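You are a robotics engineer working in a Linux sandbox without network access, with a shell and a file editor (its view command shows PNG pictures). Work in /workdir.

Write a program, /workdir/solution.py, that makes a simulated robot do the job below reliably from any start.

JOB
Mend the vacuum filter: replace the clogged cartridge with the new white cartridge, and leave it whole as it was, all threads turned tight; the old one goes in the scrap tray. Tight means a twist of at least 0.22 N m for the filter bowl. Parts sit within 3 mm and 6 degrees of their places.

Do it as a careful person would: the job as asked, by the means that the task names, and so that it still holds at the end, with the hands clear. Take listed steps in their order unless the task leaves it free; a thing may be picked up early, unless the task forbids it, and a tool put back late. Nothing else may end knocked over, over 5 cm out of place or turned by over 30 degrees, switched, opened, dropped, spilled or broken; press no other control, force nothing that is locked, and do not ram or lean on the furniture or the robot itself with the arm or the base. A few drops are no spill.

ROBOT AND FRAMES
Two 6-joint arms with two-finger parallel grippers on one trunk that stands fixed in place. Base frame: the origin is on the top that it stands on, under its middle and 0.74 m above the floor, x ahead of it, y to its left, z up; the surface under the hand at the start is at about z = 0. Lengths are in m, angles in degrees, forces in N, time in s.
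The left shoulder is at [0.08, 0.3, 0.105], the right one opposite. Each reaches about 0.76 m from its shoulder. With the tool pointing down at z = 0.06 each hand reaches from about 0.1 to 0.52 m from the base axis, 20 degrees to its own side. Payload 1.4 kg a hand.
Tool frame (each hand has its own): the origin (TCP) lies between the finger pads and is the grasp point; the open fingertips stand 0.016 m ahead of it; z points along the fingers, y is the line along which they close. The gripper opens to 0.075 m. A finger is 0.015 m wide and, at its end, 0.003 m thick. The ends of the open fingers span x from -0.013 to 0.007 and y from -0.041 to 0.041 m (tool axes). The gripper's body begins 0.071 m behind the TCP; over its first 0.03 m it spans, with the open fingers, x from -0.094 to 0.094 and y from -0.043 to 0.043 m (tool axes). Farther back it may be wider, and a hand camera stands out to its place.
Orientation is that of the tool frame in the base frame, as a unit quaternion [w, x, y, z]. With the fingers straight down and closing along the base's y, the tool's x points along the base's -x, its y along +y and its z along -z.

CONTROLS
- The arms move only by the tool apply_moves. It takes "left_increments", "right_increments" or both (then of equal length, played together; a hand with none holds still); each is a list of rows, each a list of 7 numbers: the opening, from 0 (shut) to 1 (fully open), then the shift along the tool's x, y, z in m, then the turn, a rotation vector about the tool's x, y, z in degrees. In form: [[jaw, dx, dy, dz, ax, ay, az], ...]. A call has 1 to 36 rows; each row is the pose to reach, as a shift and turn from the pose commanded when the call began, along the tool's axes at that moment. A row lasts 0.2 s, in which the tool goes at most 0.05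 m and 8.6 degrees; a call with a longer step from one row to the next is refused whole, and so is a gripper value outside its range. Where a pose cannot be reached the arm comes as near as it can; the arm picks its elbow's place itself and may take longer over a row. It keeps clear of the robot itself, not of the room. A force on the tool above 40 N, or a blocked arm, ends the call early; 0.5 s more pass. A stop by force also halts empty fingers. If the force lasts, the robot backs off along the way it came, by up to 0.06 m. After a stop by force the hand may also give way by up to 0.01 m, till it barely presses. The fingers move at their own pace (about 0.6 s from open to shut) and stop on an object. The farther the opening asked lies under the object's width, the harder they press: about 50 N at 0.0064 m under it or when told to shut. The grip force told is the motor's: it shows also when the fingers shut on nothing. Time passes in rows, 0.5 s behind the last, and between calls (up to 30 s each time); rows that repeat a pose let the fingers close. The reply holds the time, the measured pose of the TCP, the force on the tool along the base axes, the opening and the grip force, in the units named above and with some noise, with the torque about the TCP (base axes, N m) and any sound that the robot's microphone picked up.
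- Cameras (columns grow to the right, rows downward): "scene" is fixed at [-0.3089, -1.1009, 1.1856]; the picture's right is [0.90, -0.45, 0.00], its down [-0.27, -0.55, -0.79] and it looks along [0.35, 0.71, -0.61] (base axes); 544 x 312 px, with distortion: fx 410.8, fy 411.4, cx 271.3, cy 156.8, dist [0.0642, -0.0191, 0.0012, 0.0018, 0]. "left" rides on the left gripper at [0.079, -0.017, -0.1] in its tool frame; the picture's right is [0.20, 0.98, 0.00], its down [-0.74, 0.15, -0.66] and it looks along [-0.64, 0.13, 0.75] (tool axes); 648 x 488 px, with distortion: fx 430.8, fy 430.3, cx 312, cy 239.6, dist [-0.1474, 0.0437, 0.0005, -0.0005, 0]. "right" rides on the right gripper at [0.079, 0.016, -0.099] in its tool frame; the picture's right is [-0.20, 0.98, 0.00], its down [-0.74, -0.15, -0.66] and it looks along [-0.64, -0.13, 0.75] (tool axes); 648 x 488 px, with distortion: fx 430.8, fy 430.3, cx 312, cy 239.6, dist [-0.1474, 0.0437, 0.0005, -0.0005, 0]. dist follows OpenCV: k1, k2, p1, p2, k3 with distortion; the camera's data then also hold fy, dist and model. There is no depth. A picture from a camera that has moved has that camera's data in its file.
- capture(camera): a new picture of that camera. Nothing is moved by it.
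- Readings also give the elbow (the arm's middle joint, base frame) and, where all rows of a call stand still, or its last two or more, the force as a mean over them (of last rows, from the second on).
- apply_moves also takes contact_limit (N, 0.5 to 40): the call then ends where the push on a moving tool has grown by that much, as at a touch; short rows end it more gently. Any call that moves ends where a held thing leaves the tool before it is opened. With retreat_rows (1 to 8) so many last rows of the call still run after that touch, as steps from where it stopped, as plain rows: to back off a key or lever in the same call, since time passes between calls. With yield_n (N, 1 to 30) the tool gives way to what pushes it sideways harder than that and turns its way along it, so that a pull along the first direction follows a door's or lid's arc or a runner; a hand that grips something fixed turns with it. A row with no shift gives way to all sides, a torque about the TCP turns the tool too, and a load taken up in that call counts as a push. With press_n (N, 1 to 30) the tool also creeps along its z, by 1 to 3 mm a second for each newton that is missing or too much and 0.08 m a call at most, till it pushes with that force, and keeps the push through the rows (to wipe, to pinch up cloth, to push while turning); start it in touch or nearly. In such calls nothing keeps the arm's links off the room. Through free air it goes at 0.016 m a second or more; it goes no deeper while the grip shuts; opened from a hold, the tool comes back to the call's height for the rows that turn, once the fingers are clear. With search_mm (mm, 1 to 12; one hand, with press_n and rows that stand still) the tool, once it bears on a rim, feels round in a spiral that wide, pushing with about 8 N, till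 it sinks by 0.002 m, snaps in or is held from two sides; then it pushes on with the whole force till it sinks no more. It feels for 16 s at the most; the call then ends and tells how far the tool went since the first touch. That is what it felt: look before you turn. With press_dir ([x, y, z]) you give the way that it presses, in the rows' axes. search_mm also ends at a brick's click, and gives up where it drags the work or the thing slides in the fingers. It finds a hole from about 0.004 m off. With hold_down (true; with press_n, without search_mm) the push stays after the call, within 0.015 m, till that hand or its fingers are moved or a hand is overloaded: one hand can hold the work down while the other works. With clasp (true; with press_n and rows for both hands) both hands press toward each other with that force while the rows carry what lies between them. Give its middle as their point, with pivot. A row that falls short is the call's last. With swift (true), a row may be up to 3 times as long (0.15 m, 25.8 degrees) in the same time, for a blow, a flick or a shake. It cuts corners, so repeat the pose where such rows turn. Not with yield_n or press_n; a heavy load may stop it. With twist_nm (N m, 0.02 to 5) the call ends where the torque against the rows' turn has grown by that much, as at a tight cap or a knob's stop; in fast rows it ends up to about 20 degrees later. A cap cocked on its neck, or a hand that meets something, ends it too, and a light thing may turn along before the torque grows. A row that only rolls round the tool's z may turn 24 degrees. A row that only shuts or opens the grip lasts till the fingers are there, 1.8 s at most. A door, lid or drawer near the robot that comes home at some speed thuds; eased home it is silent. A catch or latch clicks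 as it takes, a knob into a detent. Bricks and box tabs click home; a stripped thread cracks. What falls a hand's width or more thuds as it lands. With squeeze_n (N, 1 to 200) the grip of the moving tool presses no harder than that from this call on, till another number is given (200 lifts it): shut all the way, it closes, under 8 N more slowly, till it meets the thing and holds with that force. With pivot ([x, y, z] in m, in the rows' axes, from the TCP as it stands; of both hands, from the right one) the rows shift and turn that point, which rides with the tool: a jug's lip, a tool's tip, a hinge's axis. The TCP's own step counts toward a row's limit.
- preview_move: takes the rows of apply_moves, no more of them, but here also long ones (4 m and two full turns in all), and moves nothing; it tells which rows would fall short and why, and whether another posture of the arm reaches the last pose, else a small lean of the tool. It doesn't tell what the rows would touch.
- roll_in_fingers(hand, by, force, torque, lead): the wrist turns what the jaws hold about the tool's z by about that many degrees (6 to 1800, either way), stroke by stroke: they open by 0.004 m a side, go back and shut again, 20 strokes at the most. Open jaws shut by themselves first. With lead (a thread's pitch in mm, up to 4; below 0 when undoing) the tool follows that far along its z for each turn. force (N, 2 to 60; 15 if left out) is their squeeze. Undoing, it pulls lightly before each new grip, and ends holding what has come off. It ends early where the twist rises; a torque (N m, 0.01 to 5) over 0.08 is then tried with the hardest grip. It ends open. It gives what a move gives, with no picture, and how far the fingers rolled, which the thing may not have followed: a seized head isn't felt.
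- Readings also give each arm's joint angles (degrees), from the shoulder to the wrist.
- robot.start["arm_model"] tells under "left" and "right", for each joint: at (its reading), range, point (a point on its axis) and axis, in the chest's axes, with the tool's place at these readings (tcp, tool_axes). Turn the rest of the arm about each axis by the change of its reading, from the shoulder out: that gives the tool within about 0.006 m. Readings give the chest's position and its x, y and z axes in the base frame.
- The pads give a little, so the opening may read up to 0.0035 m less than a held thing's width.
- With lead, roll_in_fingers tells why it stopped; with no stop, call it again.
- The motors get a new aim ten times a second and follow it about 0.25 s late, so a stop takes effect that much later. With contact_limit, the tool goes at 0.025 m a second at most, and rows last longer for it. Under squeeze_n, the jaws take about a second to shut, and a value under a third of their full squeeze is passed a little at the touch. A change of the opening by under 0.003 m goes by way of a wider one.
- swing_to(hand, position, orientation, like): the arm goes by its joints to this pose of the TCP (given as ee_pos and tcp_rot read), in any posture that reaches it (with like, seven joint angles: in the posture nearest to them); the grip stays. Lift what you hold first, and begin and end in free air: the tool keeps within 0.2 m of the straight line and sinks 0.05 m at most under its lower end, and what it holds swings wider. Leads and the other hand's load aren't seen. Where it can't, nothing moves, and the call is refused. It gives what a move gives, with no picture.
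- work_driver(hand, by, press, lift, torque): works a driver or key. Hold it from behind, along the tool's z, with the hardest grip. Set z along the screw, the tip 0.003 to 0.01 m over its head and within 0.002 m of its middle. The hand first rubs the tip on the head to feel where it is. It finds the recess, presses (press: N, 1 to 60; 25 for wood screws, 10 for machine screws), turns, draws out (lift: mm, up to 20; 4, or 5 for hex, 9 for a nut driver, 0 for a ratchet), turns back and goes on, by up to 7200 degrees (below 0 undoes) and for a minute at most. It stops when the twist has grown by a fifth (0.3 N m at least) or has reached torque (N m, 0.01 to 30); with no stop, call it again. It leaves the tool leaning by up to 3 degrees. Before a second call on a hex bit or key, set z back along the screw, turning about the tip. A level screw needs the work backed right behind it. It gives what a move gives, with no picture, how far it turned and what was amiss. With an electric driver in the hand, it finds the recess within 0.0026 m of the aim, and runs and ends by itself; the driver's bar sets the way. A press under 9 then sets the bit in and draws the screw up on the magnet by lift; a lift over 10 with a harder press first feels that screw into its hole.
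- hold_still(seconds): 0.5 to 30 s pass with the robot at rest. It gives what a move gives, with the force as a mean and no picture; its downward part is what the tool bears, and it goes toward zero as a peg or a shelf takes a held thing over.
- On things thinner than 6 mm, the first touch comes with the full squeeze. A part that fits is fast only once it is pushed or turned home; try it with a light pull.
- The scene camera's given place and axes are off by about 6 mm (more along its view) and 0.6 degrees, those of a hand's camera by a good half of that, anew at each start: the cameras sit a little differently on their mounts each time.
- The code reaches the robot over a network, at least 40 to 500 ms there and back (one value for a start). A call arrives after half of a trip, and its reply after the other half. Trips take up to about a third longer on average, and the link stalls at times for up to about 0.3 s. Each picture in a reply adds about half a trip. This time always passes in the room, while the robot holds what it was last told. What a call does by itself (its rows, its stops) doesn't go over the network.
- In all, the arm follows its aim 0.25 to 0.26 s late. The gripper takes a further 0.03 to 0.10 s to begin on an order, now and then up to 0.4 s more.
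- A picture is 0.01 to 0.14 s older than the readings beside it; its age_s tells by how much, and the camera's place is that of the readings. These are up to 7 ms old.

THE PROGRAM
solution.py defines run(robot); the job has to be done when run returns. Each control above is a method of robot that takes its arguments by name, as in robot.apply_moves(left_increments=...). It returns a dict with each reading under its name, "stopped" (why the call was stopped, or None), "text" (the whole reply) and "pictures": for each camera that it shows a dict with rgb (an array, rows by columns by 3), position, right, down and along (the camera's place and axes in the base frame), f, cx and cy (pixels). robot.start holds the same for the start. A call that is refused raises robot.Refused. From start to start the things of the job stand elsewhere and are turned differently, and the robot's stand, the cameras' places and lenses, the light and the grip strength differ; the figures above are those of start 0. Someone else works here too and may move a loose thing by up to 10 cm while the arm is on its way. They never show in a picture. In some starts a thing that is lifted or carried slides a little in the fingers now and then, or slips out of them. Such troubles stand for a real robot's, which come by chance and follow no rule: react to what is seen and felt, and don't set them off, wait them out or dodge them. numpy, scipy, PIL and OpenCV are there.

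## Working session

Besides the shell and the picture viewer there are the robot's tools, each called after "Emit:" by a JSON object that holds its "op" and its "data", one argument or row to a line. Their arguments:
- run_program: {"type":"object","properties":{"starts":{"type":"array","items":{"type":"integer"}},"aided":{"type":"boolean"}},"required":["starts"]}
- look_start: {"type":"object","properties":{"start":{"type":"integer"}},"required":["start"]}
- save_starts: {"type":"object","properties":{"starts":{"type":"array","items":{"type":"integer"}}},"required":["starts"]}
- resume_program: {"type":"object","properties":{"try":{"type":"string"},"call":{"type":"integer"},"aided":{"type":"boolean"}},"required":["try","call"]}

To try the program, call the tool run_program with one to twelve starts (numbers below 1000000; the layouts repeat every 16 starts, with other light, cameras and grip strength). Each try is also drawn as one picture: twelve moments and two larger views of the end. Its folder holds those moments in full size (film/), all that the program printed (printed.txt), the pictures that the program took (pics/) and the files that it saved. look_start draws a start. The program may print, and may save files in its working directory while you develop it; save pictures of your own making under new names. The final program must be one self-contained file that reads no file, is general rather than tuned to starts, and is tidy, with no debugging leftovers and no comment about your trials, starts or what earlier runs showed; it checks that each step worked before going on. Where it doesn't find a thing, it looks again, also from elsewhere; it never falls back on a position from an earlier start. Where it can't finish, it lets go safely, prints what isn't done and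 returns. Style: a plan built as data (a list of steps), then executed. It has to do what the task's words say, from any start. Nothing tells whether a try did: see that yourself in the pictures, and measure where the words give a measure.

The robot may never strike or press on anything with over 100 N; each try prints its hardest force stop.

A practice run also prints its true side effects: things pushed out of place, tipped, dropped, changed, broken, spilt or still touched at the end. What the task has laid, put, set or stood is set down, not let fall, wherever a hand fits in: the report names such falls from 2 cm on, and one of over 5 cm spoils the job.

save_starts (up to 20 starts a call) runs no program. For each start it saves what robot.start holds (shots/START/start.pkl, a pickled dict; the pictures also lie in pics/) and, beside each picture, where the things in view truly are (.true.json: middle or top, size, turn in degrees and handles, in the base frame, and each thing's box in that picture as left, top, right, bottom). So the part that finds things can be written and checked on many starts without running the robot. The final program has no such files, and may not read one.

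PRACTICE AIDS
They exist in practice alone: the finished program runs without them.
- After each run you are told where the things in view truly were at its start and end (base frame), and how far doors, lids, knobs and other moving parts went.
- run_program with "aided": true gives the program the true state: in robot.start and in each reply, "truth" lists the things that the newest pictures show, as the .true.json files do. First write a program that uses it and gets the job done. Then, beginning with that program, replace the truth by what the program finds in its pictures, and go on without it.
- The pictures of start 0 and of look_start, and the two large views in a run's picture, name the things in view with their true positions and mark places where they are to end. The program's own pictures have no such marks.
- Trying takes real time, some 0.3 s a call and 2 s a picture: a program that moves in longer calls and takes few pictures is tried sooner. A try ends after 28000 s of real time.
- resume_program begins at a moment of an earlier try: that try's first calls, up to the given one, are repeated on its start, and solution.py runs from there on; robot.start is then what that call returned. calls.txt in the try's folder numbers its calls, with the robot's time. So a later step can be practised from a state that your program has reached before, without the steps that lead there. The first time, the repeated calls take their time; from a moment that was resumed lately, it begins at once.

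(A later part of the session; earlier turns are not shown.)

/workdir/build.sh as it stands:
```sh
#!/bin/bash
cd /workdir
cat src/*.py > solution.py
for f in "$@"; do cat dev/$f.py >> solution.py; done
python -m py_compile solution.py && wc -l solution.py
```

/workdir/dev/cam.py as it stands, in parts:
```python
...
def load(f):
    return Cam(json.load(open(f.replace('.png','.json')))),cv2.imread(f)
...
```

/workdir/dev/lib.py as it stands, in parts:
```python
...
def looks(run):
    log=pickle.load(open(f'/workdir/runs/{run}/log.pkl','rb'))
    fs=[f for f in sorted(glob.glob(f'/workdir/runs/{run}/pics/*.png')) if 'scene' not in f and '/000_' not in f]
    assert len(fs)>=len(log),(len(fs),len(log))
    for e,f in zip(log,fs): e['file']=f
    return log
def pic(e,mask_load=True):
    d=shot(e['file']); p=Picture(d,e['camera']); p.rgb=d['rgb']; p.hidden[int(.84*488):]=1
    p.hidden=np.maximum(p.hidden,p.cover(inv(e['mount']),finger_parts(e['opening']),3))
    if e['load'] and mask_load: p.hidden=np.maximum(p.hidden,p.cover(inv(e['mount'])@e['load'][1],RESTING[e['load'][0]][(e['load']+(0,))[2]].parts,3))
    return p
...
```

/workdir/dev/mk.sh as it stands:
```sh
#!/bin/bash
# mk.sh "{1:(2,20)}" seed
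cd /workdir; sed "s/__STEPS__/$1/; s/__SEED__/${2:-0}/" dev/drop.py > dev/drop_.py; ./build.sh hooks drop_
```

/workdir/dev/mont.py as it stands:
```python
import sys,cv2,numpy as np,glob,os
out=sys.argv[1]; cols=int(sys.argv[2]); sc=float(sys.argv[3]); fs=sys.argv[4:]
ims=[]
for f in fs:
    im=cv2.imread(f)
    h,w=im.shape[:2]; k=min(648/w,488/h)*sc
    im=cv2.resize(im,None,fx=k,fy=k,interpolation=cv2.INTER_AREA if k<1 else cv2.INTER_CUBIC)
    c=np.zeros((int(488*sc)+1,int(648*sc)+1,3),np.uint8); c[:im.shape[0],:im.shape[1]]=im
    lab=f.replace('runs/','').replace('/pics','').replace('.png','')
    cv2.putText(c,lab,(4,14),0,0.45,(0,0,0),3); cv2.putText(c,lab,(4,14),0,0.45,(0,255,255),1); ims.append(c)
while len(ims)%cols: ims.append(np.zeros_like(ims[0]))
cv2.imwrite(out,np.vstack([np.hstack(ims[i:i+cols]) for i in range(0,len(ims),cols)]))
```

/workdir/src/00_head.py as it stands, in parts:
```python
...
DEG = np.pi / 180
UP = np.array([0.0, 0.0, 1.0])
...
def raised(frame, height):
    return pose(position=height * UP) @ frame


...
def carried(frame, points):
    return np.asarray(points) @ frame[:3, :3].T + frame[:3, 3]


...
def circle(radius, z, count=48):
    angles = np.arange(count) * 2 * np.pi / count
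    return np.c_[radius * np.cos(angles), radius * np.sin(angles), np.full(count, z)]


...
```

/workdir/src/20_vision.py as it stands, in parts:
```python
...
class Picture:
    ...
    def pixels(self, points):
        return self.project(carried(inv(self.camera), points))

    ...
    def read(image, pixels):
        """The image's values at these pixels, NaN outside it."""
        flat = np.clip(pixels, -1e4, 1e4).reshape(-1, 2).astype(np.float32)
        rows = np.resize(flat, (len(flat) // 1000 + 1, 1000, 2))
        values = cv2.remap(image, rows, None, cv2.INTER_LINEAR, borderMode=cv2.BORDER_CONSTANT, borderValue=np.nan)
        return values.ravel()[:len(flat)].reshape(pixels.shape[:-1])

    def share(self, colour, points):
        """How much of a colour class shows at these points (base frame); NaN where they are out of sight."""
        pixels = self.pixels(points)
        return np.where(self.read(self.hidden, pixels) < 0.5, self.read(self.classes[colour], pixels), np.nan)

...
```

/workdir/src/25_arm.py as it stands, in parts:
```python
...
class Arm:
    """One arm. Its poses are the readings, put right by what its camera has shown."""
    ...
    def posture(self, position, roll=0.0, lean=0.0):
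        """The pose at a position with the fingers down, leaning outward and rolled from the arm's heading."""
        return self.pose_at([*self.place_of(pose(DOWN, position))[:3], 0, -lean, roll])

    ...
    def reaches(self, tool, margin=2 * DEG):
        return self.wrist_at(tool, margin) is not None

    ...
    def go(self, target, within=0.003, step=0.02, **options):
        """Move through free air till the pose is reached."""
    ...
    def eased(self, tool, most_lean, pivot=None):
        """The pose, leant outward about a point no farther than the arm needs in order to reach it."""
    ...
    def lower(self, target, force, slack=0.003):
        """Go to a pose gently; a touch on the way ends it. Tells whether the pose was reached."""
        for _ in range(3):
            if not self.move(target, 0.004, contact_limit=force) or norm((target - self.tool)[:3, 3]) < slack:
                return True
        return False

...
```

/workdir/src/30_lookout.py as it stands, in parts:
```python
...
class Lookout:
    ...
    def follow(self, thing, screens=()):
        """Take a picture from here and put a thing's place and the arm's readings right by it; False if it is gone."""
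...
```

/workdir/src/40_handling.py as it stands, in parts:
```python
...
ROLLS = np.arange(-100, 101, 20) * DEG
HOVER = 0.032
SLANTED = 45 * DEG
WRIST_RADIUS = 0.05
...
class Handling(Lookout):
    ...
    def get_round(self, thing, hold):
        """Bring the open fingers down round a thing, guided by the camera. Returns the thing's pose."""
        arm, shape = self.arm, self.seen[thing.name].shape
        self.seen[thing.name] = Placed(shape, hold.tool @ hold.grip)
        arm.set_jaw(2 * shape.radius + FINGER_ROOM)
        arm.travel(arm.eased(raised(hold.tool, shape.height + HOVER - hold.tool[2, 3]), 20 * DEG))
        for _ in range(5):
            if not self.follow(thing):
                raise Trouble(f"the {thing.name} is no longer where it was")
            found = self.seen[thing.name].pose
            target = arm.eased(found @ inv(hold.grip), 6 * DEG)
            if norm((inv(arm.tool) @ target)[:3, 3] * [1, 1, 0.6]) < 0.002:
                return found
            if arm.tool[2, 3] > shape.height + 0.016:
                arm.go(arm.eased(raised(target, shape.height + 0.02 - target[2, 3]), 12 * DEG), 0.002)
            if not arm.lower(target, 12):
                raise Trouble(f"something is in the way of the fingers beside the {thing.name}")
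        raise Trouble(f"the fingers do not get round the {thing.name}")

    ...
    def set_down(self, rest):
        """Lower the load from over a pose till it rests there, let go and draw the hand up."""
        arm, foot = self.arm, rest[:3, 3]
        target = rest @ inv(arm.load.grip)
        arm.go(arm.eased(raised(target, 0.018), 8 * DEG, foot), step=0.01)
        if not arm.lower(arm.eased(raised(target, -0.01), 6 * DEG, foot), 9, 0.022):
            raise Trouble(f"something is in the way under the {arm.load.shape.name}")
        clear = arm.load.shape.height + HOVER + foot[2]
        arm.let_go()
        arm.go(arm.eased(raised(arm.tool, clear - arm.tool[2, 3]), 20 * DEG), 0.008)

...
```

```bash
cd /workdir; python - <<'E'
p='src/40_handling.py'; s=open(p).read()
s=s.replace("SLANTED = 45 * DEG","SLANTED = 42 * DEG")
s=s.replace("""        for _ in range(5):
            if not self.follow(thing):""","""        for within in (0.002, 0.002, 0.002, 0.003, 0.005):
            if not self.follow(thing):""")
s=s.replace("[1, 1, 0.6]) < 0.002:","[1, 1, 0.6]) < within:")
s=s.replace("""        arm.go(arm.eased(raised(target, 0.018), 8 * DEG, foot), step=0.01)
        if not arm.lower(arm.eased(raised(target, -0.01), 6 * DEG, foot), 9, 0.022):
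""","""        # The more the hand leans, the less sure is its height.
        doubt = 0.012 + 0.03 * norm(target[:2, 2])
        arm.go(arm.eased(raised(target, doubt + 0.006), 8 * DEG, foot), step=0.01)
        if not arm.lower(arm.eased(raised(target, 0.002 - doubt), 6 * DEG, foot), 9, 2 * doubt - 0.002):
""")
open(p,'w').write(s)
E
dev/mk.sh "{1:(3,30)}" 0; grep -h "fall\|short" runs/022_start5/log.txt | head -5 | cut -c100-420
```

```text
1318 solution.py
y 0.016 m and 8.0 degrees; no clear posture reaches the last pos
y 0.034 m and 22.0 degrees; no clear posture reaches the last po
y 0.028 m and 10.0 degrees; no clear posture reaches the last po
y 0.017 m and 7.0 degrees; another posture of the arm reaches th
y 0.017 m and 12.0 degrees; no clear posture reaches the last po
```

Emit:
{"op": "run_program", "data": {
  "starts": [5,12,14,1,7,9],
  "aided": true
}}

```text
start 5: the program ran to its end; ended at 763 s after 431 calls; force stops 0; side effects: none; picture: runs/023_start5/film.png
truly, at the start (base frame, m): white cartridge middle [0.219, 0.221, 0.024], turned 0.0 degrees; filter bowl middle [0.32, 0.15, 0.074], turned -90.0 degrees; clogged cartridge middle [0.32, 0.15, 0.076], turned -90.0 degrees; scrap tray top [0.309, 0.321, 0.004], turned -88.0 degrees; scrap tray middle [0.309, 0.321, 0.018], turned -88.0 degrees; red cap middle [0.31, 0.445, 0.008], turned -180.0 degrees; blue plug middle [0.37, 0.504, 0.008], turned -90.0 degrees; leaflet middle [0.581, 0.137, 0.133], turned -94.0 degrees; suction cup pack middle [0.18, -0.21, 0.018], turned -80.0 degrees; blue lead middle [0.254, 0.548, 0.003]; blue plug middle [0.37, 0.592, 0.008], turned -90.0 degrees; black lead middle [0.254, 0.684, 0.003]
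truly, at the end (base frame, m): white cartridge middle [0.32, 0.15, 0.076], turned -58.0 degrees; filter bowl middle [0.32, 0.15, 0.074], turned -179.0 degrees; clogged cartridge middle [0.309, 0.321, 0.028], turned -44.0 degrees; scrap tray top [0.309, 0.321, 0.004], turned -88.0 degrees; scrap tray middle [0.309, 0.321, 0.018], turned -88.0 degrees; suction cup pack middle [0.18, -0.21, 0.018], turned -80.0 degrees; leaflet middle [0.581, 0.137, 0.133], turned -94.0 degrees; red cap middle [0.31, 0.445, 0.008], turned -180.0 degrees; blue plug middle [0.37, 0.504, 0.008], turned -90.0 degrees; blue lead middle [0.254, 0.548, 0.003]
['PRACTICE DROP bowl [290.9 124.2 113.1]', 'the bowl has slipped out of the fingers', 'The filter is mended.'] leant 0

start 12: the program ran to its end; ended at 703 s after 352 calls; force stops 0; side effects: none; picture: runs/023_start12/film.png
truly, at the start (base frame, m): white cartridge middle [0.198, 0.068, 0.024], turned 115.0 degrees; filter bowl middle [0.32, 0.2, 0.074], turned -90.0 degrees; clogged cartridge middle [0.32, 0.2, 0.076], turned -90.0 degrees; scrap tray top [0.28, 0.372, 0.004], turned -116.0 degrees; scrap tray middle [0.28, 0.372, 0.018], turned -116.0 degrees; leaflet middle [0.563, 0.173, 0.133], turned -87.0 degrees; red cap middle [0.31, 0.495, 0.008], turned -180.0 degrees; blue plug middle [0.37, 0.554, 0.008], turned -90.0 degrees; suction cup pack middle [0.18, -0.16, 0.018], turned -80.0 degrees; blue lead middle [0.254, 0.598, 0.003]
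truly, at the end (base frame, m): white cartridge middle [0.32, 0.2, 0.076], turned -50.0 degrees; filter bowl middle [0.32, 0.2, 0.074], turned -102.0 degrees; clogged cartridge middle [0.278, 0.372, 0.028], turned -49.0 degrees; scrap tray top [0.28, 0.372, 0.004], turned -116.0 degrees; scrap tray middle [0.28, 0.372, 0.018], turned -116.0 degrees; suction cup pack middle [0.18, -0.16, 0.018], turned -80.0 degrees; leaflet middle [0.563, 0.173, 0.133], turned -87.0 degrees; red cap middle [0.31, 0.495, 0.008], turned -180.0 degrees; blue plug middle [0.37, 0.554, 0.008], turned -90.0 degrees; blue lead middle [0.254, 0.598, 0.003]
['PRACTICE DROP bowl [201.9  66.3 119.6]', 'the bowl has slipped out of the fingers', 'something is in the way of the fingers beside the white cart', 'something is in the way of the fingers beside the white cart', 'The filter is mended.'] leant 0

start 14: the program ran to its end; ended at 686 s after 388 calls; force stops 0; side effects: none; picture: runs/023_start14/film.png
truly, at the start (base frame, m): white cartridge middle [0.247, 0.103, 0.024], turned 50.0 degrees; filter bowl middle [0.32, 0.2, 0.074], turned -90.0 degrees; clogged cartridge middle [0.32, 0.2, 0.076], turned -90.0 degrees; scrap tray top [0.259, 0.322, 0.004], turned -74.0 degrees; scrap tray middle [0.259, 0.322, 0.018], turned -74.0 degrees; leaflet middle [0.564, 0.167, 0.133], turned -103.0 degrees; suction cup pack middle [0.18, -0.16, 0.018], turned -80.0 degrees; label feeder middle [0.396, -0.735, 0.038], turned -90.0 degrees
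truly, at the end (base frame, m): white cartridge middle [0.32, 0.2, 0.076], turned 42.0 degrees; filter bowl middle [0.32, 0.2, 0.074], turned -31.0 degrees; clogged cartridge middle [0.257, 0.323, 0.028], turned -71.0 degrees; scrap tray top [0.259, 0.322, 0.004], turned -74.0 degrees; scrap tray middle [0.259, 0.322, 0.018], turned -74.0 degrees; suction cup pack middle [0.18, -0.16, 0.018], turned -80.0 degrees; leaflet middle [0.564, 0.167, 0.133], turned -103.0 degrees; fitting pack middle [0.21, -0.675, 0.014], turned -95.0 degrees; label feeder middle [0.396, -0.735, 0.038], turned -90.0 degrees
['PRACTICE DROP bowl [300.6 169.3 113.4]', 'the bowl has slipped out of the fingers', 'the bowl is no longer where it was', 'the bowl is no longer where it was', 'the bowl is no longer where it was', 'the bowl is no longer where it was', 'The filter is mended.'] leant 0

start 1: the program ran to its end; ended at 498 s after 250 calls; force stops 0; side effects: none; picture: runs/023_start1/film.png
truly, at the start (base frame, m): white cartridge middle [0.28, 0.079, 0.024], turned 154.0 degrees; filter bowl middle [0.32, 0.2, 0.074], turned -90.0 degrees; clogged cartridge middle [0.32, 0.2, 0.076], turned -90.0 degrees; scrap tray middle [0.311, 0.401, 0.018], turned -74.0 degrees; leaflet middle [0.567, 0.195, 0.133], turned -95.0 degrees; red cap middle [0.31, 0.495, 0.008], turned -180.0 degrees; suction cup pack middle [0.18, -0.16, 0.018], turned -80.0 degrees; blue plug middle [0.37, 0.554, 0.008], turned -90.0 degrees; blue lead middle [0.254, 0.598, 0.003]; blue plug middle [0.37, 0.642, 0.008], turned -90.0 degrees; black plug middle [0.37, 0.69, 0.008], turned -90.0 degrees; fitting pack middle [0.21, -0.675, 0.014], turned -95.0 degrees; label feeder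 middle [0.396, -0.735, 0.038], turned -90.0 degrees
truly, at the end (base frame, m): white cartridge middle [0.32, 0.2, 0.076], turned -73.0 degrees; filter bowl middle [0.32, 0.2, 0.074], turned -47.0 degrees; clogged cartridge middle [0.31, 0.401, 0.028], turned -52.0 degrees; scrap tray top [0.311, 0.401, 0.004], turned -74.0 degrees; scrap tray middle [0.311, 0.401, 0.018], turned -74.0 degrees; leaflet middle [0.567, 0.195, 0.133], turned -95.0 degrees; red cap middle [0.31, 0.495, 0.008], turned -180.0 degrees; blue plug middle [0.37, 0.554, 0.008], turned -90.0 degrees; blue lead middle [0.254, 0.598, 0.003]; fitting pack middle [0.21, -0.675, 0.014], turned -95.0 degrees; label feeder middle [0.396, -0.735, 0.038], turned -90.0 degrees
['PRACTICE DROP bowl [291.  158.  113.3]', 'the bowl has slipped out of the fingers', 'The filter is mended.'] leant 0

start 7: the program ran to its end; ended at 375 s after 213 calls; force stops 0; side effects: none; picture: runs/023_start7/film.png
truly, at the start (base frame, m): white cartridge middle [0.131, -0.069, 0.024], turned 1.0 degrees; filter bowl middle [0.32, 0.1, 0.074], turned -90.0 degrees; clogged cartridge middle [0.32, 0.1, 0.076], turned -90.0 degrees; scrap tray top [0.258, 0.231, 0.004], turned -116.0 degrees; red cap middle [0.31, 0.395, 0.008], turned -180.0 degrees; scrap tray middle [0.258, 0.231, 0.018], turned -116.0 degrees; blue plug middle [0.37, 0.454, 0.008], turned -90.0 degrees; suction cup pack middle [0.18, -0.26, 0.018], turned -80.0 degrees; leaflet middle [0.601, 0.132, 0.133], turned -93.0 degrees; blue plug middle [0.37, 0.542, 0.008], turned -90.0 degrees; blue lead middle [0.254, 0.498, 0.003]; black plug middle [0.37, 0.59, 0.008], turned -90.0 degrees; black lead middle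 [0.254, 0.634, 0.003]
truly, at the end (base frame, m): white cartridge middle [0.32, 0.1, 0.076], turned 2.0 degrees; filter bowl middle [0.32, 0.1, 0.074], turned -170.0 degrees; clogged cartridge middle [0.259, 0.232, 0.028], turned -71.0 degrees; scrap tray top [0.258, 0.231, 0.004], turned -116.0 degrees; scrap tray middle [0.258, 0.231, 0.018], turned -116.0 degrees; suction cup pack middle [0.18, -0.26, 0.018], turned -80.0 degrees; leaflet middle [0.601, 0.132, 0.133], turned -93.0 degrees; red cap middle [0.31, 0.395, 0.008], turned -180.0 degrees; blue plug middle [0.37, 0.454, 0.008], turned -90.0 degrees; blue lead middle [0.254, 0.498, 0.003]
['PRACTICE DROP bowl [169.7  51.4  60.8]', 'the bowl has slipped out of the fingers', 'The filter is mended.'] leant 0

start 9: the program ran to its end; ended at 490 s after 289 calls; force stops 0; side effects: none; picture: runs/023_start9/film.png
truly, at the start (base frame, m): white cartridge middle [0.374, 0.172, 0.024], turned 102.0 degrees; filter bowl middle [0.27, 0.15, 0.074], turned -90.0 degrees; clogged cartridge middle [0.27, 0.15, 0.076], turned -90.0 degrees; scrap tray top [0.235, 0.338, 0.004], turned -88.0 degrees; scrap tray middle [0.235, 0.338, 0.018], turned -88.0 degrees; leaflet middle [0.519, 0.118, 0.133], turned -92.0 degrees; red cap middle [0.26, 0.445, 0.008], turned -180.0 degrees; blue plug middle [0.32, 0.504, 0.008], turned -90.0 degrees; suction cup pack middle [0.13, -0.21, 0.018], turned -80.0 degrees; blue plug middle [0.32, 0.592, 0.008], turned -90.0 degrees; blue lead middle [0.204, 0.548, 0.003]; black plug middle [0.32, 0.64, 0.008], turned -90.0 degrees; black lead middle [0.204, 0.684, 0.003]
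truly, at the end (base frame, m): white cartridge middle [0.27, 0.15, 0.076], turned 109.0 degrees; filter bowl middle [0.27, 0.15, 0.074], turned -157.0 degrees; clogged cartridge middle [0.234, 0.337, 0.028], turned -34.0 degrees; scrap tray top [0.235, 0.338, 0.004], turned -88.0 degrees; scrap tray middle [0.235, 0.338, 0.018], turned -88.0 degrees; leaflet middle [0.525, 0.117, 0.133], turned -93.0 degrees; suction cup pack middle [0.13, -0.21, 0.018], turned -80.0 degrees; red cap middle [0.26, 0.445, 0.008], turned -180.0 degrees; blue plug middle [0.32, 0.504, 0.008], turned -90.0 degrees; blue lead middle [0.204, 0.548, 0.003]
['PRACTICE DROP bowl [241.5 115.6 116. ]', 'the bowl has slipped out of the fingers', 'The filter is mended.'] leant 0
```

```bash
cd /workdir; cat > dev/c.sh <<'E'
#!/bin/bash
# c.sh run from to : compact log lines
sed -n "$2,$3p" /workdir/runs/$1/log.txt | sed "s/  */ /g; s/'//g; s/\[ /[/g; s/(${DROPT:-c}, ([^)]*))//g; s/{contact_limit: \([0-9]*\)}/cl\1/; s/Tz [-0-9.]* //; s/-0\. /0 /g; s/\. / /g; s/stopped in row \([0-9]*\).*/STOP\1/" | cut -c1-${W:-150}
E
chmod +x dev/c.sh; f=runs/023_start14/log.txt; grep -n -v "^ " $f | cut -c1-100;  n=$(grep -n "no longer" $f | head -1 | cut -d: -f1); DROPT='[wc]' dev/c.sh 023_start14 $((n-14)) $((n+36))
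```

```text
86:PRACTICE DROP bowl [300.6 169.3 113.4]
90:unscrew the bowl and set it aside: the bowl has slipped out of the fingers
191:set the bowl on its thread: the bowl is no longer where it was
216:set the bowl on its thread: the bowl is no longer where it was
240:set the bowl on its thread: the bowl is no longer where it was
302:set the bowl on its thread: the bowl is no longer where it was
515:The filter is mended.
 STEP set the bowl on its thread
 #129 l t244 2r j0.72 [5.4 -23.5 1 ] [0.2 -0.2 6 ] p [271 185.8 157.7] F [3.6, -1.6, 2.4] w53.7 q4 78 q6 -1 
 #130 look l tool [267 188.8 154.7]  (b, ([234, 115, 34], -102.0, 180)) 
 found bowl h68 [234.3 102.4 1.2] [-0.3 -0.3 0 ] 0.99 156
 best_grasp left lean 42 most 0.45 cost 0.15 place [-48.6 263.4 36 36.4 21 -60 ]
 #132 l t247 1r j0.96 [0 0 0.] [0 0 0.] p [270.7 186 157.3] F [2.7, -1.4, 1.5] w72.0 q4 78 q6 -1 
 #133 l t250 13r j0.96 [-7.4 -95.4 3.2] [2 -0.2 79.1] p [232.2 97.9 157.9] F [0.7, -1.4, 0.2] w72.0 q4 78 q6 -51 
 #134 l t252 7r j0.96 [5.4 -3 57.8] [-3.8 39.7 -0.1] p [232 98.2 100.4] F [-0.2, 2.9, -1.1] w72.0 q4 87 q6 -30 
 #135 look l tool [234.8 101.1 101 ]  (b, ([234, 115, 34], -102.0, 180)) 
 found bowl h68 [218 102.9 -5.4] [0.1 -0.4 -108.6] 0.96 77
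 level -> [217.5 103.4 0 ] yaw -108.6 slant [1.6 5.3] lift 2.6 roll -59 last fit 0.07 10
 #136 l t254 2r j0.96 [-12.1 -19.4 11.3] [2.7 2 2 ] p [215.7 100.9 82 ] F [0.7, -2.6, 0.9] w72.0 q4 86 q6 -28 
 #137 l t258 14r j0.96 [-32 -2.8 40.3] [0 -0.3 0.2] cl12 p [214.7 102.2 30.9] F [-0.6, 0.7, 0.9] w72.0 q4 76 q6 -28 
 #138 look l tool [217.4 104.6 37.3]  (b, ([234, 115, 34], -102.0, 180)) 
set the bowl on its thread: the bowl is no longer where it was
 #139 l t261 8r j0.96 [73.2 7.6 -95.7] [0.1 -42.3 0 ] p [216.7 99.9 151.6] F [1.5, -3.8, 1.1] w72.0 q4 76 q6 -50 
 #140 l t262 1r j1.00 [0 0 -0.] [0 0 0.] p [216.8 99.8 151.6] F [-0.4, -0.9, -0.3] w74.8 q4 76 q6 -50 
 #141 l t266 14r j1.00 [123.3 31.2 -8.1] [-2.8 0.9 -86.2] p [283.8 208.9 149.7] F [-3.0, 0.8, -1.1] w74.8 q4 77 q6 -1 
 #142 look l tool [279.6 210.6 152.6]  (b, ([234, 115, 34], -102.0, 180)) 
 level -> [315.4 193.3 0 ] yaw 3.4 slant [1.4 5.1] lift -2.7 roll -0 last fit 0.99 205
 match_on_filter (bowl, None)
 match_on_filter (clogg, None)
 match_on_filter (white, 0.75 85 z52.1)
 #143 l t269 8r j1.00 [49.6 -106.1 -8.4] [2.1 0.6 28.6] p [197.9 130.4 158.1] F [0.7, -2.7, 0.2] w74.8 q4 79 q6 -1 
 #144 look l tool [195.9 134.2 155.2]  (b, ([234, 115, 34], -102.0, 180)) 
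 found bowl h68 [225.6 99.7 2.7] [-0.8 0 0 ] 1.00 128
 best_grasp left lean 42 most 0.45 cost 0.14 place [-50.4 259.8 36 41.4 7.3 -80 ]
 #146 l t271 1r j0.96 [0 0 0.] [0 0 -0.] p [197.5 130.7 157.8] F [1.3, -2.2, 0.9] w71.5 q4 79 q6 -1 
 #147 l t275 13r j0.96 [-42 -2.3 3.9] [-0.1 0.1 79.7] p [222.8 95.2 158.5] F [2.9, -4.1, 1.6] w71.5 q4 78 q6 -70 
 #148 l t277 7r j0.96 [4.1 -6 58.4] [0 41.8 -0.1] p [222.2 96.4 98.9] F [-1.4, 5.5, -0.5] w71.5 q4 79 q6 -44 
 #149 look l tool [226.4 97.5 100.2]  (b, ([234, 115, 34], -102.0, 180)) 
 level -> [216.8 102.9 0 ] yaw -130.4 slant [1.1 5.8] lift 1.6 roll -80 last fit 0.85 84
 #150 l t278 1r j0.96 [-11.3 -12.1 10.7] [-0.4 0.6 -0.3] p [213.8 102.9 84.6] F [0.1, -0.9, 0.9] w71.5 q4 77 q6 -42 
 #151 l t280 1r j0.96 [-1.2 1.1 0.1] [-0.3 -0.3 -0.3] p [213.6 101.1 82.9] F [0.5, 2.2, 2.6] w71.5 q4 76 q6 -42 
 #152 l t283 14r j0.96 [-33 -4 39.4] [0.1 -0.3 -0.1] cl12 p [214.3 101 31.3] F [0.4, -0.3, 1.6] w71.5 q4 65 q6 -42 
 #153 look l tool [218.4 102.5 36.8]  (b, ([234, 115, 34], -102.0, 180)) 
 level -> [218.3 105 0 ] yaw -130.4 slant [1.4 5.7] lift 2.8 roll -79 last fit 0.60 87
 #154 l t284 1r j0.96 [0.2 -1.9 2.6] [0.3 -0.1 0.3] cl12 p [214 103.2 29.4] F [-1.4, -1.7, -0.2] w71.5 q4 64 q6 -42 
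 #155 look l tool [217.7 104.6 36 ]  (b, ([234, 115, 34], -102.0, 180)) 
set the bowl on its thread: the bowl is no longer where it was
 #156 l t288 8r j0.96 [76.7 12 -94.2] [0.3 -42.2 0 ] p [213.4 101.8 150 ] F [-0.3, 0.2, -1.6] w71.5 q4 76 q6 -69 
 #157 l t289 1r j1.00 [0 0 0.] [0 0 -0.] p [213.4 101.9 150.3] F [1.2, -1.9, 0.2] w74.8 q4 76 q6 -69 
 #158 l t293 17r j1.00 [125.6 -13.2 -8.7] [-3.1 1.6 -107.8] p [286 205.8 153.4] F [1.4, -1.3, 0.0] w74.8 q4 77 q6 -1 
 #159 look l tool [282.3 208.6 156 ]  (b, ([234, 115, 34], -102.0, 180)) 
 level -> [315.7 193.7 0 ] yaw 3.7 slant [1.5 5.2] lift -2.1 roll -1 last fit 0.98 222
 match_on_filter (bowl, None)
 match_on_filter (clogg, None)
 match_on_filter (white, 0.78 89 z52.0)
 #160 l t296 8r j1.00 [52.3 -103.9 -6.8] [2.8 0.9 27.7] p [198.4 131.3 156.3] F [-2.3, 0.8, -1.1] w74.8 q4 78 q6 -0 
 #161 look l tool [195.8 135.2 154.6]  (b, ([234, 115, 34], -102.0, 180)) 
 found bowl h68 [226.1 99.9 2.6] [-0.6 0 0 ] 1.00 129
```

```bash
cd /workdir; f=runs/023_start12/log.txt; grep -n -v "^ " $f | cut -c1-100;  n=$(grep -n "in the way of the fingers" $f | head -1 | cut -d: -f1); dev/c.sh 023_start12 $((n-18)) $((n))
```

```text
79:PRACTICE DROP bowl [201.9  66.3 119.6]
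83:unscrew the bowl and set it aside: the bowl has slipped out of the fingers
154:fit the white cartridge: something is in the way of the fingers beside the white cartridge
187:fit the white cartridge: something is in the way of the fingers beside the white cartridge
476:The filter is mended.
 #101 l t219 19r j0.72 [147.9 -245.7 -6.5] [3.4 -0.6 78.4] p [186.8 84.1 157.5] F [-0.2, 0.4, -1.1] w53.9 q4 80 q6 1 
 #102 look l tool [186.1 87.3 156.9] (w, ([150, 52, 24], 73.0, 0)) (b, ([198, 72, 27], 111.0, 91)) 
 found white h0 [144.1 41 3.4] [-0.8 1 0 ] 0.77 83
 best_grasp left lean 0 most 0.45 None
 best_grasp right lean 0 most 0.45 None
 preview left hand would fall short: row 1 (row 1: the arm would meet the robots body; short by 0.039 m and 32.0 degrees; no clear posture reaches the
 preview left hand would fall short: row 1 (row 1: the arm would meet the robots body; short by 0.036 m and 26.0 degrees; no clear posture reaches the
 best_grasp left lean 42 most 0.45 cost 0.27 place [-72 272.2 30 -36.4 21 60 ]
 #106 l t224 1r j0.72 [0 0 0.] [0 0 -0.] p [186.9 84.3 157.5] F [-0.1, 0.5, -0.8] w53.9 q4 80 q6 1 
 #107 l t226 8r j0.72 [-18 -57.8 2.7] [0.4 0.5 -45.7] p [148.5 39.2 155.7] F [0.3, 2.1, -0.9] w53.9 q4 80 q6 51 
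 #108 l t228 7r j0.72 [4.5 1.9 77.2] [2.9 40.6 -0.2] p [146.6 37.3 78.7] F [-2.9, 3.2, 0.0] w53.9 q4 86 q6 31 
 #109 look l tool [144 39.3 80 ] (w, ([150, 52, 24], 73.0, 0)) (b, ([198, 72, 27], 111.0, 91)) 
 level -> [139.9 47.6 0 ] yaw -12.0 slant [-0.4 2.3] lift -3.2 roll 60 last fit 0.16 12
 #110 l t230 1r j0.72 [-1 8.1 10.3] [-2.5 1.6 -1.6] p [141.1 46.3 70.5] F [-0.4, -1.1, 1.5] w53.9 q4 86 q6 31 
 #111 l t231 1r j0.72 [-1 -0.3 0.3] [0.1 0 -0.5] p [141.5 46 69.4] F [2.2, -1.0, 0.2] w53.9 q4 86 q6 32 
 #112 l t234 11r j0.72 [-25.4 0.7 28.7] [0.1 -0.2 0.2] cl12 p [137.4 51.8 64.6] F [-2.9, 3.0, 0.6] w53.9 q4 87 q6 32 STOP7
 #113 l t235 10r j0.72 [-27 -5.9 20.6] [1.9 -2.6 2.3] cl12 p [136.6 52.2 64.4] F [-0.2, -0.8, 2.2] w53.8 q4 87 q6 33 STOP4
 #114 l t237 10r j0.72 [-27.4 -6.5 19.7] [2 -2.7 3.1] cl12 p [136.2 51.4 63.9] F [-2.8, 3.9, 1.2] w53.7 q4 87 q6 34 STOP4
fit the white cartridge: something is in the way of the fingers beside the white cartridge
```

```bash
cd /workdir; python - <<'E'
import pickle,numpy as np
L=pickle.load(open('runs/023_start9/log.pkl','rb'))
last=None
for e in L:
    t=[x for x in e['truth'] or [] if 'leaflet' in x['name']]
    if t:
        c=(t[0]['centre'],t[0]['yaw'],t[0]['tilt'],t[0].get('size'))
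        if c!=last: print(e['n'],c,e['tool'][:3,3].round(3))
        last=c
E
grep -n "STEP\|best_grasp" runs/023_start9/log.txt | cut -c1-140
```

```text
3 ([0.519, 0.118, 0.133], -92.0, 0, [0.42, 0.193, 0.265]) [0.249 0.18  0.154]
107 ([0.523, 0.118, 0.133], -93.0, 0, [0.42, 0.193, 0.265]) [0.373 0.176 0.033]
109 ([0.525, 0.117, 0.133], -93.0, 0, [0.42, 0.193, 0.265]) [0.374 0.175 0.03 ]
1: STEP find the filter
15: STEP unscrew the bowl and set it aside
95: STEP put the clogged cartridge in the scrap tray
132: STEP fit the white cartridge
136:     best_grasp left lean 0 most 0.45 cost 0.09 place [-21.8 339.8  30.    0.   -0.  -20. ]
180: STEP set the bowl on its thread
196:     best_grasp left lean 42 most 0.45 None
197:     best_grasp left lean 0 most 0.45 cost 0.10 place [-83.2 412.7  27.    0.   -0.  -35. ]
216:     best_grasp left lean 42 most 0.32 None
217:     best_grasp left lean 42 most 0.32 None
218:     best_grasp left lean 42 most 0.32 None
220:     best_grasp left lean 42 most 0.32 None
221:     best_grasp left lean 42 most 0.32 None
222:     best_grasp left lean 42 most 0.32 None
224:     best_grasp left lean 42 most 0.32 None
225:     best_grasp left lean 42 most 0.32 None
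226:     best_grasp left lean 42 most 0.32 None
227:     best_grasp left lean 42 most 0.32 None
229:     best_grasp left lean 42 most 0.32 None
230:     best_grasp left lean 42 most 0.32 None
231:     best_grasp left lean 42 most 0.32 None
232:     best_grasp left lean 42 most 0.32 None
233:     best_grasp left lean 42 most 0.32 None
234:     best_grasp left lean 42 most 0.32 cost 0.16 place [-71.2 361.9  27.  -36.9 -20.1 118.6]
248:     best_grasp left lean 42 most 0.45 cost 0.10 place [-70.7 357.1  27.  -36.4 -20.9 119.8]
279:     best_grasp left lean 0 most 0.45 cost 0.11 place [-72.3 374.8  36.    0.   -0.  -40. ]
320: STEP screw the bowl tight
```

```bash
cd /workdir; DROPT='[bc]' dev/c.sh 023_start9 132 152; ls runs/023_start9 runs/023_start9/film; ls runs/023_start9/pics | head -50 | tr '\n' ' '
```

```text
 STEP fit the white cartridge
 #98 l t184 13r j0.72 [-108.5 -150.6 3.8] [2.2 -0.7 32.7] p [321.6 202.4 155.2] F [-0.1, 1.5, -3.3] w54.2 q4 80 q6 1 
 #99 look l tool [321.6 202.3 154.4] (w, ([374, 172, 24], 102.0, 0))  
 found white h0 [375.5 173.7 -0.6] [-0.9 0.1 0 ] 0.91 85
 best_grasp left lean 0 most 0.45 cost 0.09 place [-21.8 339.8 30 0 0 -20 ]
 #101 l t186 1r j0.72 [0 0 0.] [0 0 -0.] p [321.6 202.2 155.1] F [-0.8, 1.3, -1.3] w54.2 q4 80 q6 1 
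 #102 l t188 5r j0.72 [-60.5 -8.2 3 ] [0.2 1.9 21.5] p [374.5 173.6 154.8] F [-3.3, 0.4, -2.2] w54.2 q4 86 q6 -17 
 #103 l t189 5r j0.72 [0.4 -2 74.1] [1.5 3.7 0.4] p [375.9 174 81.9] F [3.5, -2.0, 2.1] w54.2 q4 74 q6 -17 
 #104 look l tool [375.6 173.5 80.9] (w, ([374, 172, 24], 102.0, 0))  
 level -> [374.5 175.3 0 ] yaw -41.8 slant [-0.7 -2 ] lift -0.8 roll -20 last fit 0.95 127
 #105 l t190 1r j0.72 [1.4 0.5 12.8] [0.5 -0.6 -0.2] p [374.4 174.9 68.1] F [4.4, -1.7, 0.5] w54.2 q4 71 q6 -18 
 #106 l t193 11r j0.72 [-1.4 0 37.3] [0.4 -0.2 -0.2] cl12 p [373.4 176.5 33.6] F [1.4, -1.4, 2.4] w54.0 q4 64 q6 -18 
 #107 look l tool [373.5 175.8 32.7] (w, ([374, 172, 24], 102.0, 0))  
 level -> [374.8 174.7 0 ] yaw -41.8 slant [-0.6 -1.9] lift -0.6 roll -20 last fit 0.97 157
 #108 l t195 1r j0.72 [-1.8 0 2.8] [-0.1 -0.5 0.1] cl12 p [374 175.4 30.3] F [2.5, -2.4, 2.6] w54.0 q4 62 q6 -18 
 #109 look l tool [374 174.7 29.5] (w, ([374, 172, 24], 102.0, 0))  
 level -> [374.6 174.5 0 ] yaw -41.8 slant [-0.5 -1.8] lift -0.6 roll -20 last fit 0.97 155
 #110 l t196 1r j0.00 [0 0 0.] [0 0 0.] {squeeze_n: 30} p [376.4 174.3 29.2] F [0.6, -0.6, 1.1] w35.0 q4 62 q6 -18 
 #111 l t198 5r j0.00 [1 -0.2 -40 ] [0 0 -0.] p [375.8 173.9 66.7] F [-0.3, 1.0, -0.9] w35.0 q4 70 q6 -18 
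 load white [1.2 0.1 28.5] [-0.3 0.4 0.2] fit 0.66 129 foot [375.2 174.1 37.5]
 #112 look l tool [376.1 173.5 66 ] (w, ([375, 172, 61], 101.0, 0))  
runs/023_start9:
calls.txt
film
film.png
log.pkl
log.txt
pics
printed.txt
solution.py

runs/023_start9/film:
00_0s.png
01_31s.png
02_55s.png
03_86s.png
04_117s.png
05_140s.png
06_177s.png
07_210s.png
08_267s.png
09_333s.png
10_398s.png
11_490s.png
000_left.json 000_left.png 000_right.json 000_right.png 000_scene.json 000_scene.png 003_left.json 003_left.png 006_left.json 006_left.png 008_left.json 008_left.png 012_left.json 012_left.png 015_left.json 015_left.png 017_left.json 017_left.png 020_left.json 020_left.png 088_left.json 088_left.png 089_left.json 089_left.png 093_left.json 093_left.png 096_left.json 096_left.png 104_left.json 104_left.png 106_left.json 106_left.png 109_left.json 109_left.png 111_left.json 111_left.png 119_left.json 119_left.png 121_left.json 121_left.png 127_left.json 127_left.png 130_left.json 130_left.png 132_left.json 132_left.png 136_left.json 136_left.png 140_left.json 140_left.png 
```

Emit:
{"op": "look_start", "data": {
  "start": 9
}}

```text
time: 0.0
left_ee_pos: [0.397, 0.2978, 0.1265]
left_tcp_rot: [-0.002, -0.002, 1.0, -0.002]
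left_wrist_force: [-0.2, -0.1, 0.2]
left_torque: [-0.02, 0.01, 0.02]
left_grip_width: 0.075
left_grasp_force: 0.0
left_joint angles: [0.2, 24.7, 0.0, 74.0, 81.4, 89.8, 0.4]
left_elbow: [0.1903, 0.2984, 0.3437]
right_ee_pos: [0.3983, -0.298, 0.127]
right_tcp_rot: [0.001, 0.002, 1.0, 0.001]
right_wrist_force: [-0.9, -0.7, 0.1]
right_torque: [0.01, 0.0, 0.01]
right_grip_width: 0.0749
right_grasp_force: 0.0
right_joint angles: [0.2, 24.8, 0.0, 73.8, 81.3, 89.9, 0.4]
right_elbow: [0.1892, -0.2997, 0.3456]
chest position: [-0.0, -0.0001, 0.105]
chest axes: [[1.0, 0.0, 0.0], [0.0, 1.0, 0.0], [0.0, 0.0, 1.0]]
pictures: runs/024_start9/pics/000_scene.png, runs/024_start9/pics/000_right.png, runs/024_start9/pics/000_left.png
```

```bash
cd /workdir; python dev/mont.py dev/o.png 2 1.0 runs/024_start9/pics/000_scene.png runs/023_start9/film/06_177s.png runs/023_start9/pics/096_left.png runs/023_start9/pics/104_left.png; python -c "
from PIL import Image; print(Image.open('dev/o.png').size)"
```

```text
(1298, 978)
```

View /workdir/dev/o.png

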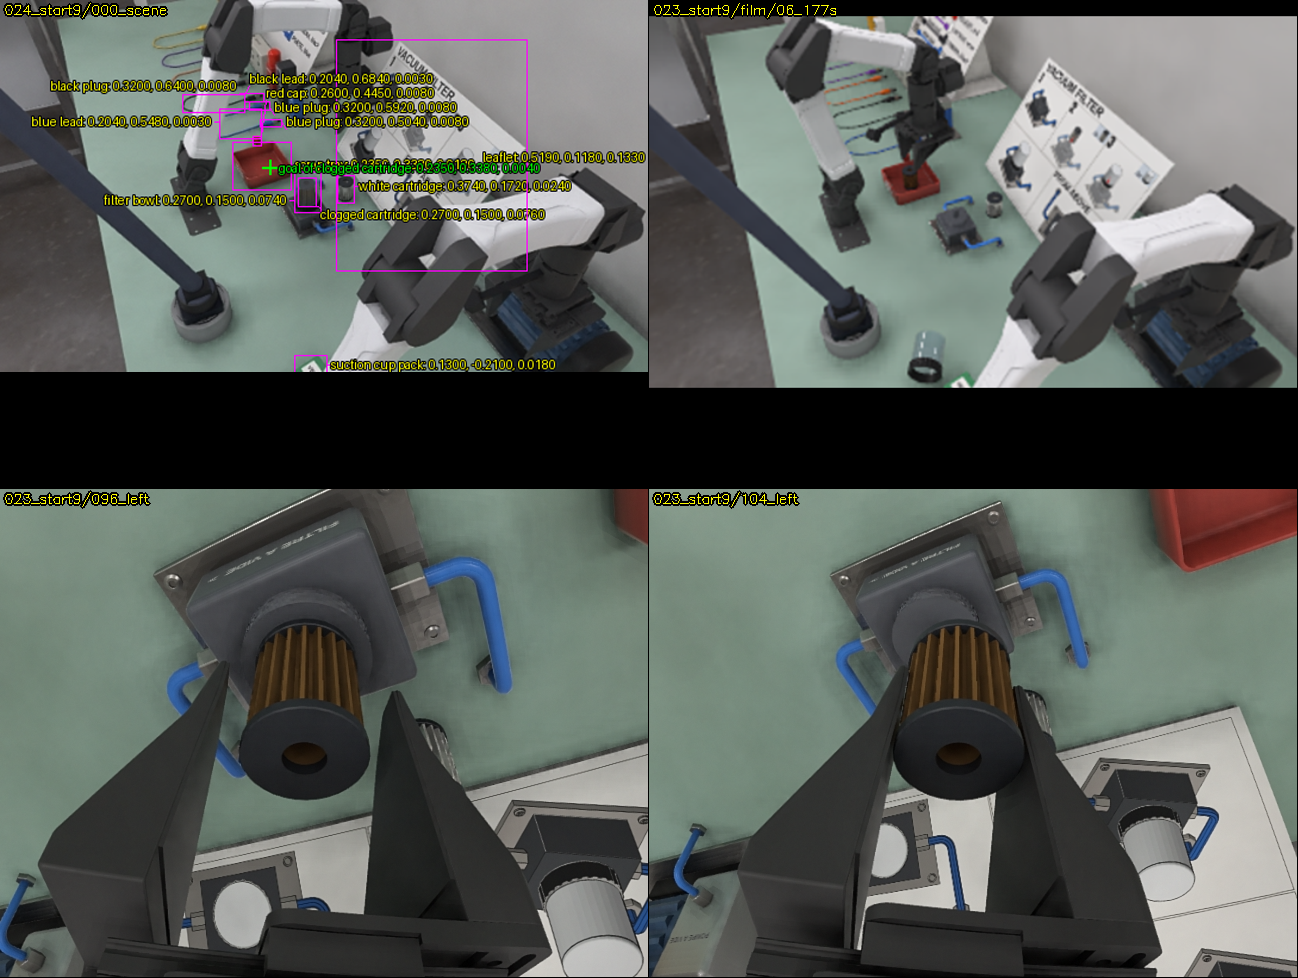

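```bash
cd /workdir; cat dev/lib.py; cat dev/t17.py | head -40
```

```text
import glob,json,sys,pickle,os,time,warnings
for _f in sorted(glob.glob('/workdir/src/*.py')): exec(compile(open(_f).read(),_f,'exec'))
np.set_printoptions(precision=1,suppress=True,linewidth=200)
def shot(f):
    d=json.load(open(f.replace('.png','.json'))); d['rgb']=cv2.imread(f)[...,::-1].copy(); return d
def load(f):
    d=shot(f); p=Picture(d,camera_pose(d)); p.rgb=d['rgb']; return p
def nominal(side):
    s=1 if side=='left' else -1
    al=unit(np.array([-0.6433,0.1333*s,0.7539])); rt=unit(np.array([0.2029*s,0.9792,0])); rt=unit(rt-al*(rt@al))
    return pose(np.array([rt,np.cross(al,rt),al]).T,[0.079,-0.0164*s,-0.0998])
def draw(p,items,k=2,reach=3):
    im=cv2.resize(p.rgb[...,::-1],None,fx=k,fy=k,interpolation=cv2.INTER_CUBIC)
    for parts,T,masked in items:
        P,uv,n,d=p.edge_points(inv(p.camera)@T,parts,reach,masked)
        for q,v in zip(uv,d): cv2.circle(im,tuple(np.round(q*k+(k-1)/2).astype(int)),max(1,int(k*.8)),(255,0,255) if np.isnan(v) else (0,255,255) if abs(v)<.7 else (0,0,255) if v>0 else (255,0,0),-1)
    return im
SH={s.name:s for s in (WHITE,CLOGGED,BOWL,TRAY,HEAD)}
def looks(run):
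    log=pickle.load(open(f'/workdir/runs/{run}/log.pkl','rb'))
    fs=[f for f in sorted(glob.glob(f'/workdir/runs/{run}/pics/*.png')) if 'scene' not in f and '/000_' not in f]
    assert len(fs)>=len(log),(len(fs),len(log))
    for e,f in zip(log,fs): e['file']=f
    return log
def pic(e,mask_load=True):
    d=shot(e['file']); p=Picture(d,e['camera']); p.rgb=d['rgb']; p.hidden[int(.84*488):]=1
    p.hidden=np.maximum(p.hidden,p.cover(inv(e['mount']),finger_parts(e['opening']),3))
    if e['load'] and mask_load: p.hidden=np.maximum(p.hidden,p.cover(inv(e['mount'])@e['load'][1],RESTING[e['load'][0]][(e['load']+(0,))[2]].parts,3))
    return p
def truth(e,name):
    for x in e['truth'] or []:
        if name in x['name'] and 'centre' in x: return np.array(x['centre']),x['yaw'],x['tilt']
exec(open('dev/lib.py').read())
class R: pass
r=R(); r.start=pickle.load(open('shots/12/start.pkl','rb'))
arm=Arm(r,'left',{})
for r_ in (.3,.4,.44,.46,.48):
  for roll in (0,60,100):
    w=arm.wrist_at(arm.pose_at([-.7,r_,.03,0,0,roll*DEG])); print(r_,roll,None if w is None else round(norm((w[0]-arm.points[0])[:2]),3),end='; ')
  print()
w=arm.wrist_at(arm.pose_at([-59.5*DEG,.227,.06,-44*DEG,-9*DEG,102*DEG])); print(w*1000, gap_to(Placed(WHITE,pose(position=[.318,.199,.052])),w))
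```

```bash
cd /workdir; cat > dev/t18.py <<'E'
exec(open('dev/lib.py').read())
class R: pass
r=R(); r.start=pickle.load(open('shots/9/start.pkl','rb'))
arm=Arm(r,'left',{})
L=looks('023_start9'); e=[e for e in L if e['n']==99][0]; p=pic(e)
im=p.rgb[...,::-1].copy()
foot=np.array([.3755,.1737,0])
for roll in ROLLS:
    tool=arm.posture(foot+.03*UP,roll)
    rim=carried(tool,np.vstack([circle(0.05,-0.071,12)+[-0.044,0,0]]))*[1,1,0]
    g=p.share('grey',rim); b=p.share('bench',rim)
    print(round(roll/DEG),'grey %.2f nb %.2f nan %d'%(np.nan_to_num(g).mean(),np.nan_to_num(1-b).mean(),np.isnan(g).sum()),'xmax %.3f'%rim[:,0].max(), arm.reaches(tool))
    for q in p.pixels(rim): cv2.circle(im,tuple(q.round().astype(int)),2,(int(128+roll/DEG),0,int(128-roll/DEG)),-1)
e2=[e for e in L if e['n']==107][0]
cv2.imwrite('dev/o.png',np.hstack([im,cv2.imread(e2['file'])]))
E
python dev/t18.py
```

```text
-100 grey 0.42 nb 0.42 nan 0 xmax 0.402 True
-80 grey 0.42 nb 0.42 nan 1 xmax 0.415 True
-60 grey 0.33 nb 0.33 nan 1 xmax 0.431 True
-40 grey 0.42 nb 0.42 nan 1 xmax 0.446 True
-20 grey 0.33 nb 0.33 nan 1 xmax 0.457 True
0 grey 0.50 nb 0.50 nan 1 xmax 0.466 True
20 grey 0.50 nb 0.50 nan 1 xmax 0.469 True
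40 grey 0.50 nb 0.55 nan 0 xmax 0.466 True
60 grey 0.65 nb 0.67 nan 0 xmax 0.460 True
80 grey 0.50 nb 0.50 nan 0 xmax 0.449 True
100 grey 0.34 nb 0.43 nan 0 xmax 0.433 True
```

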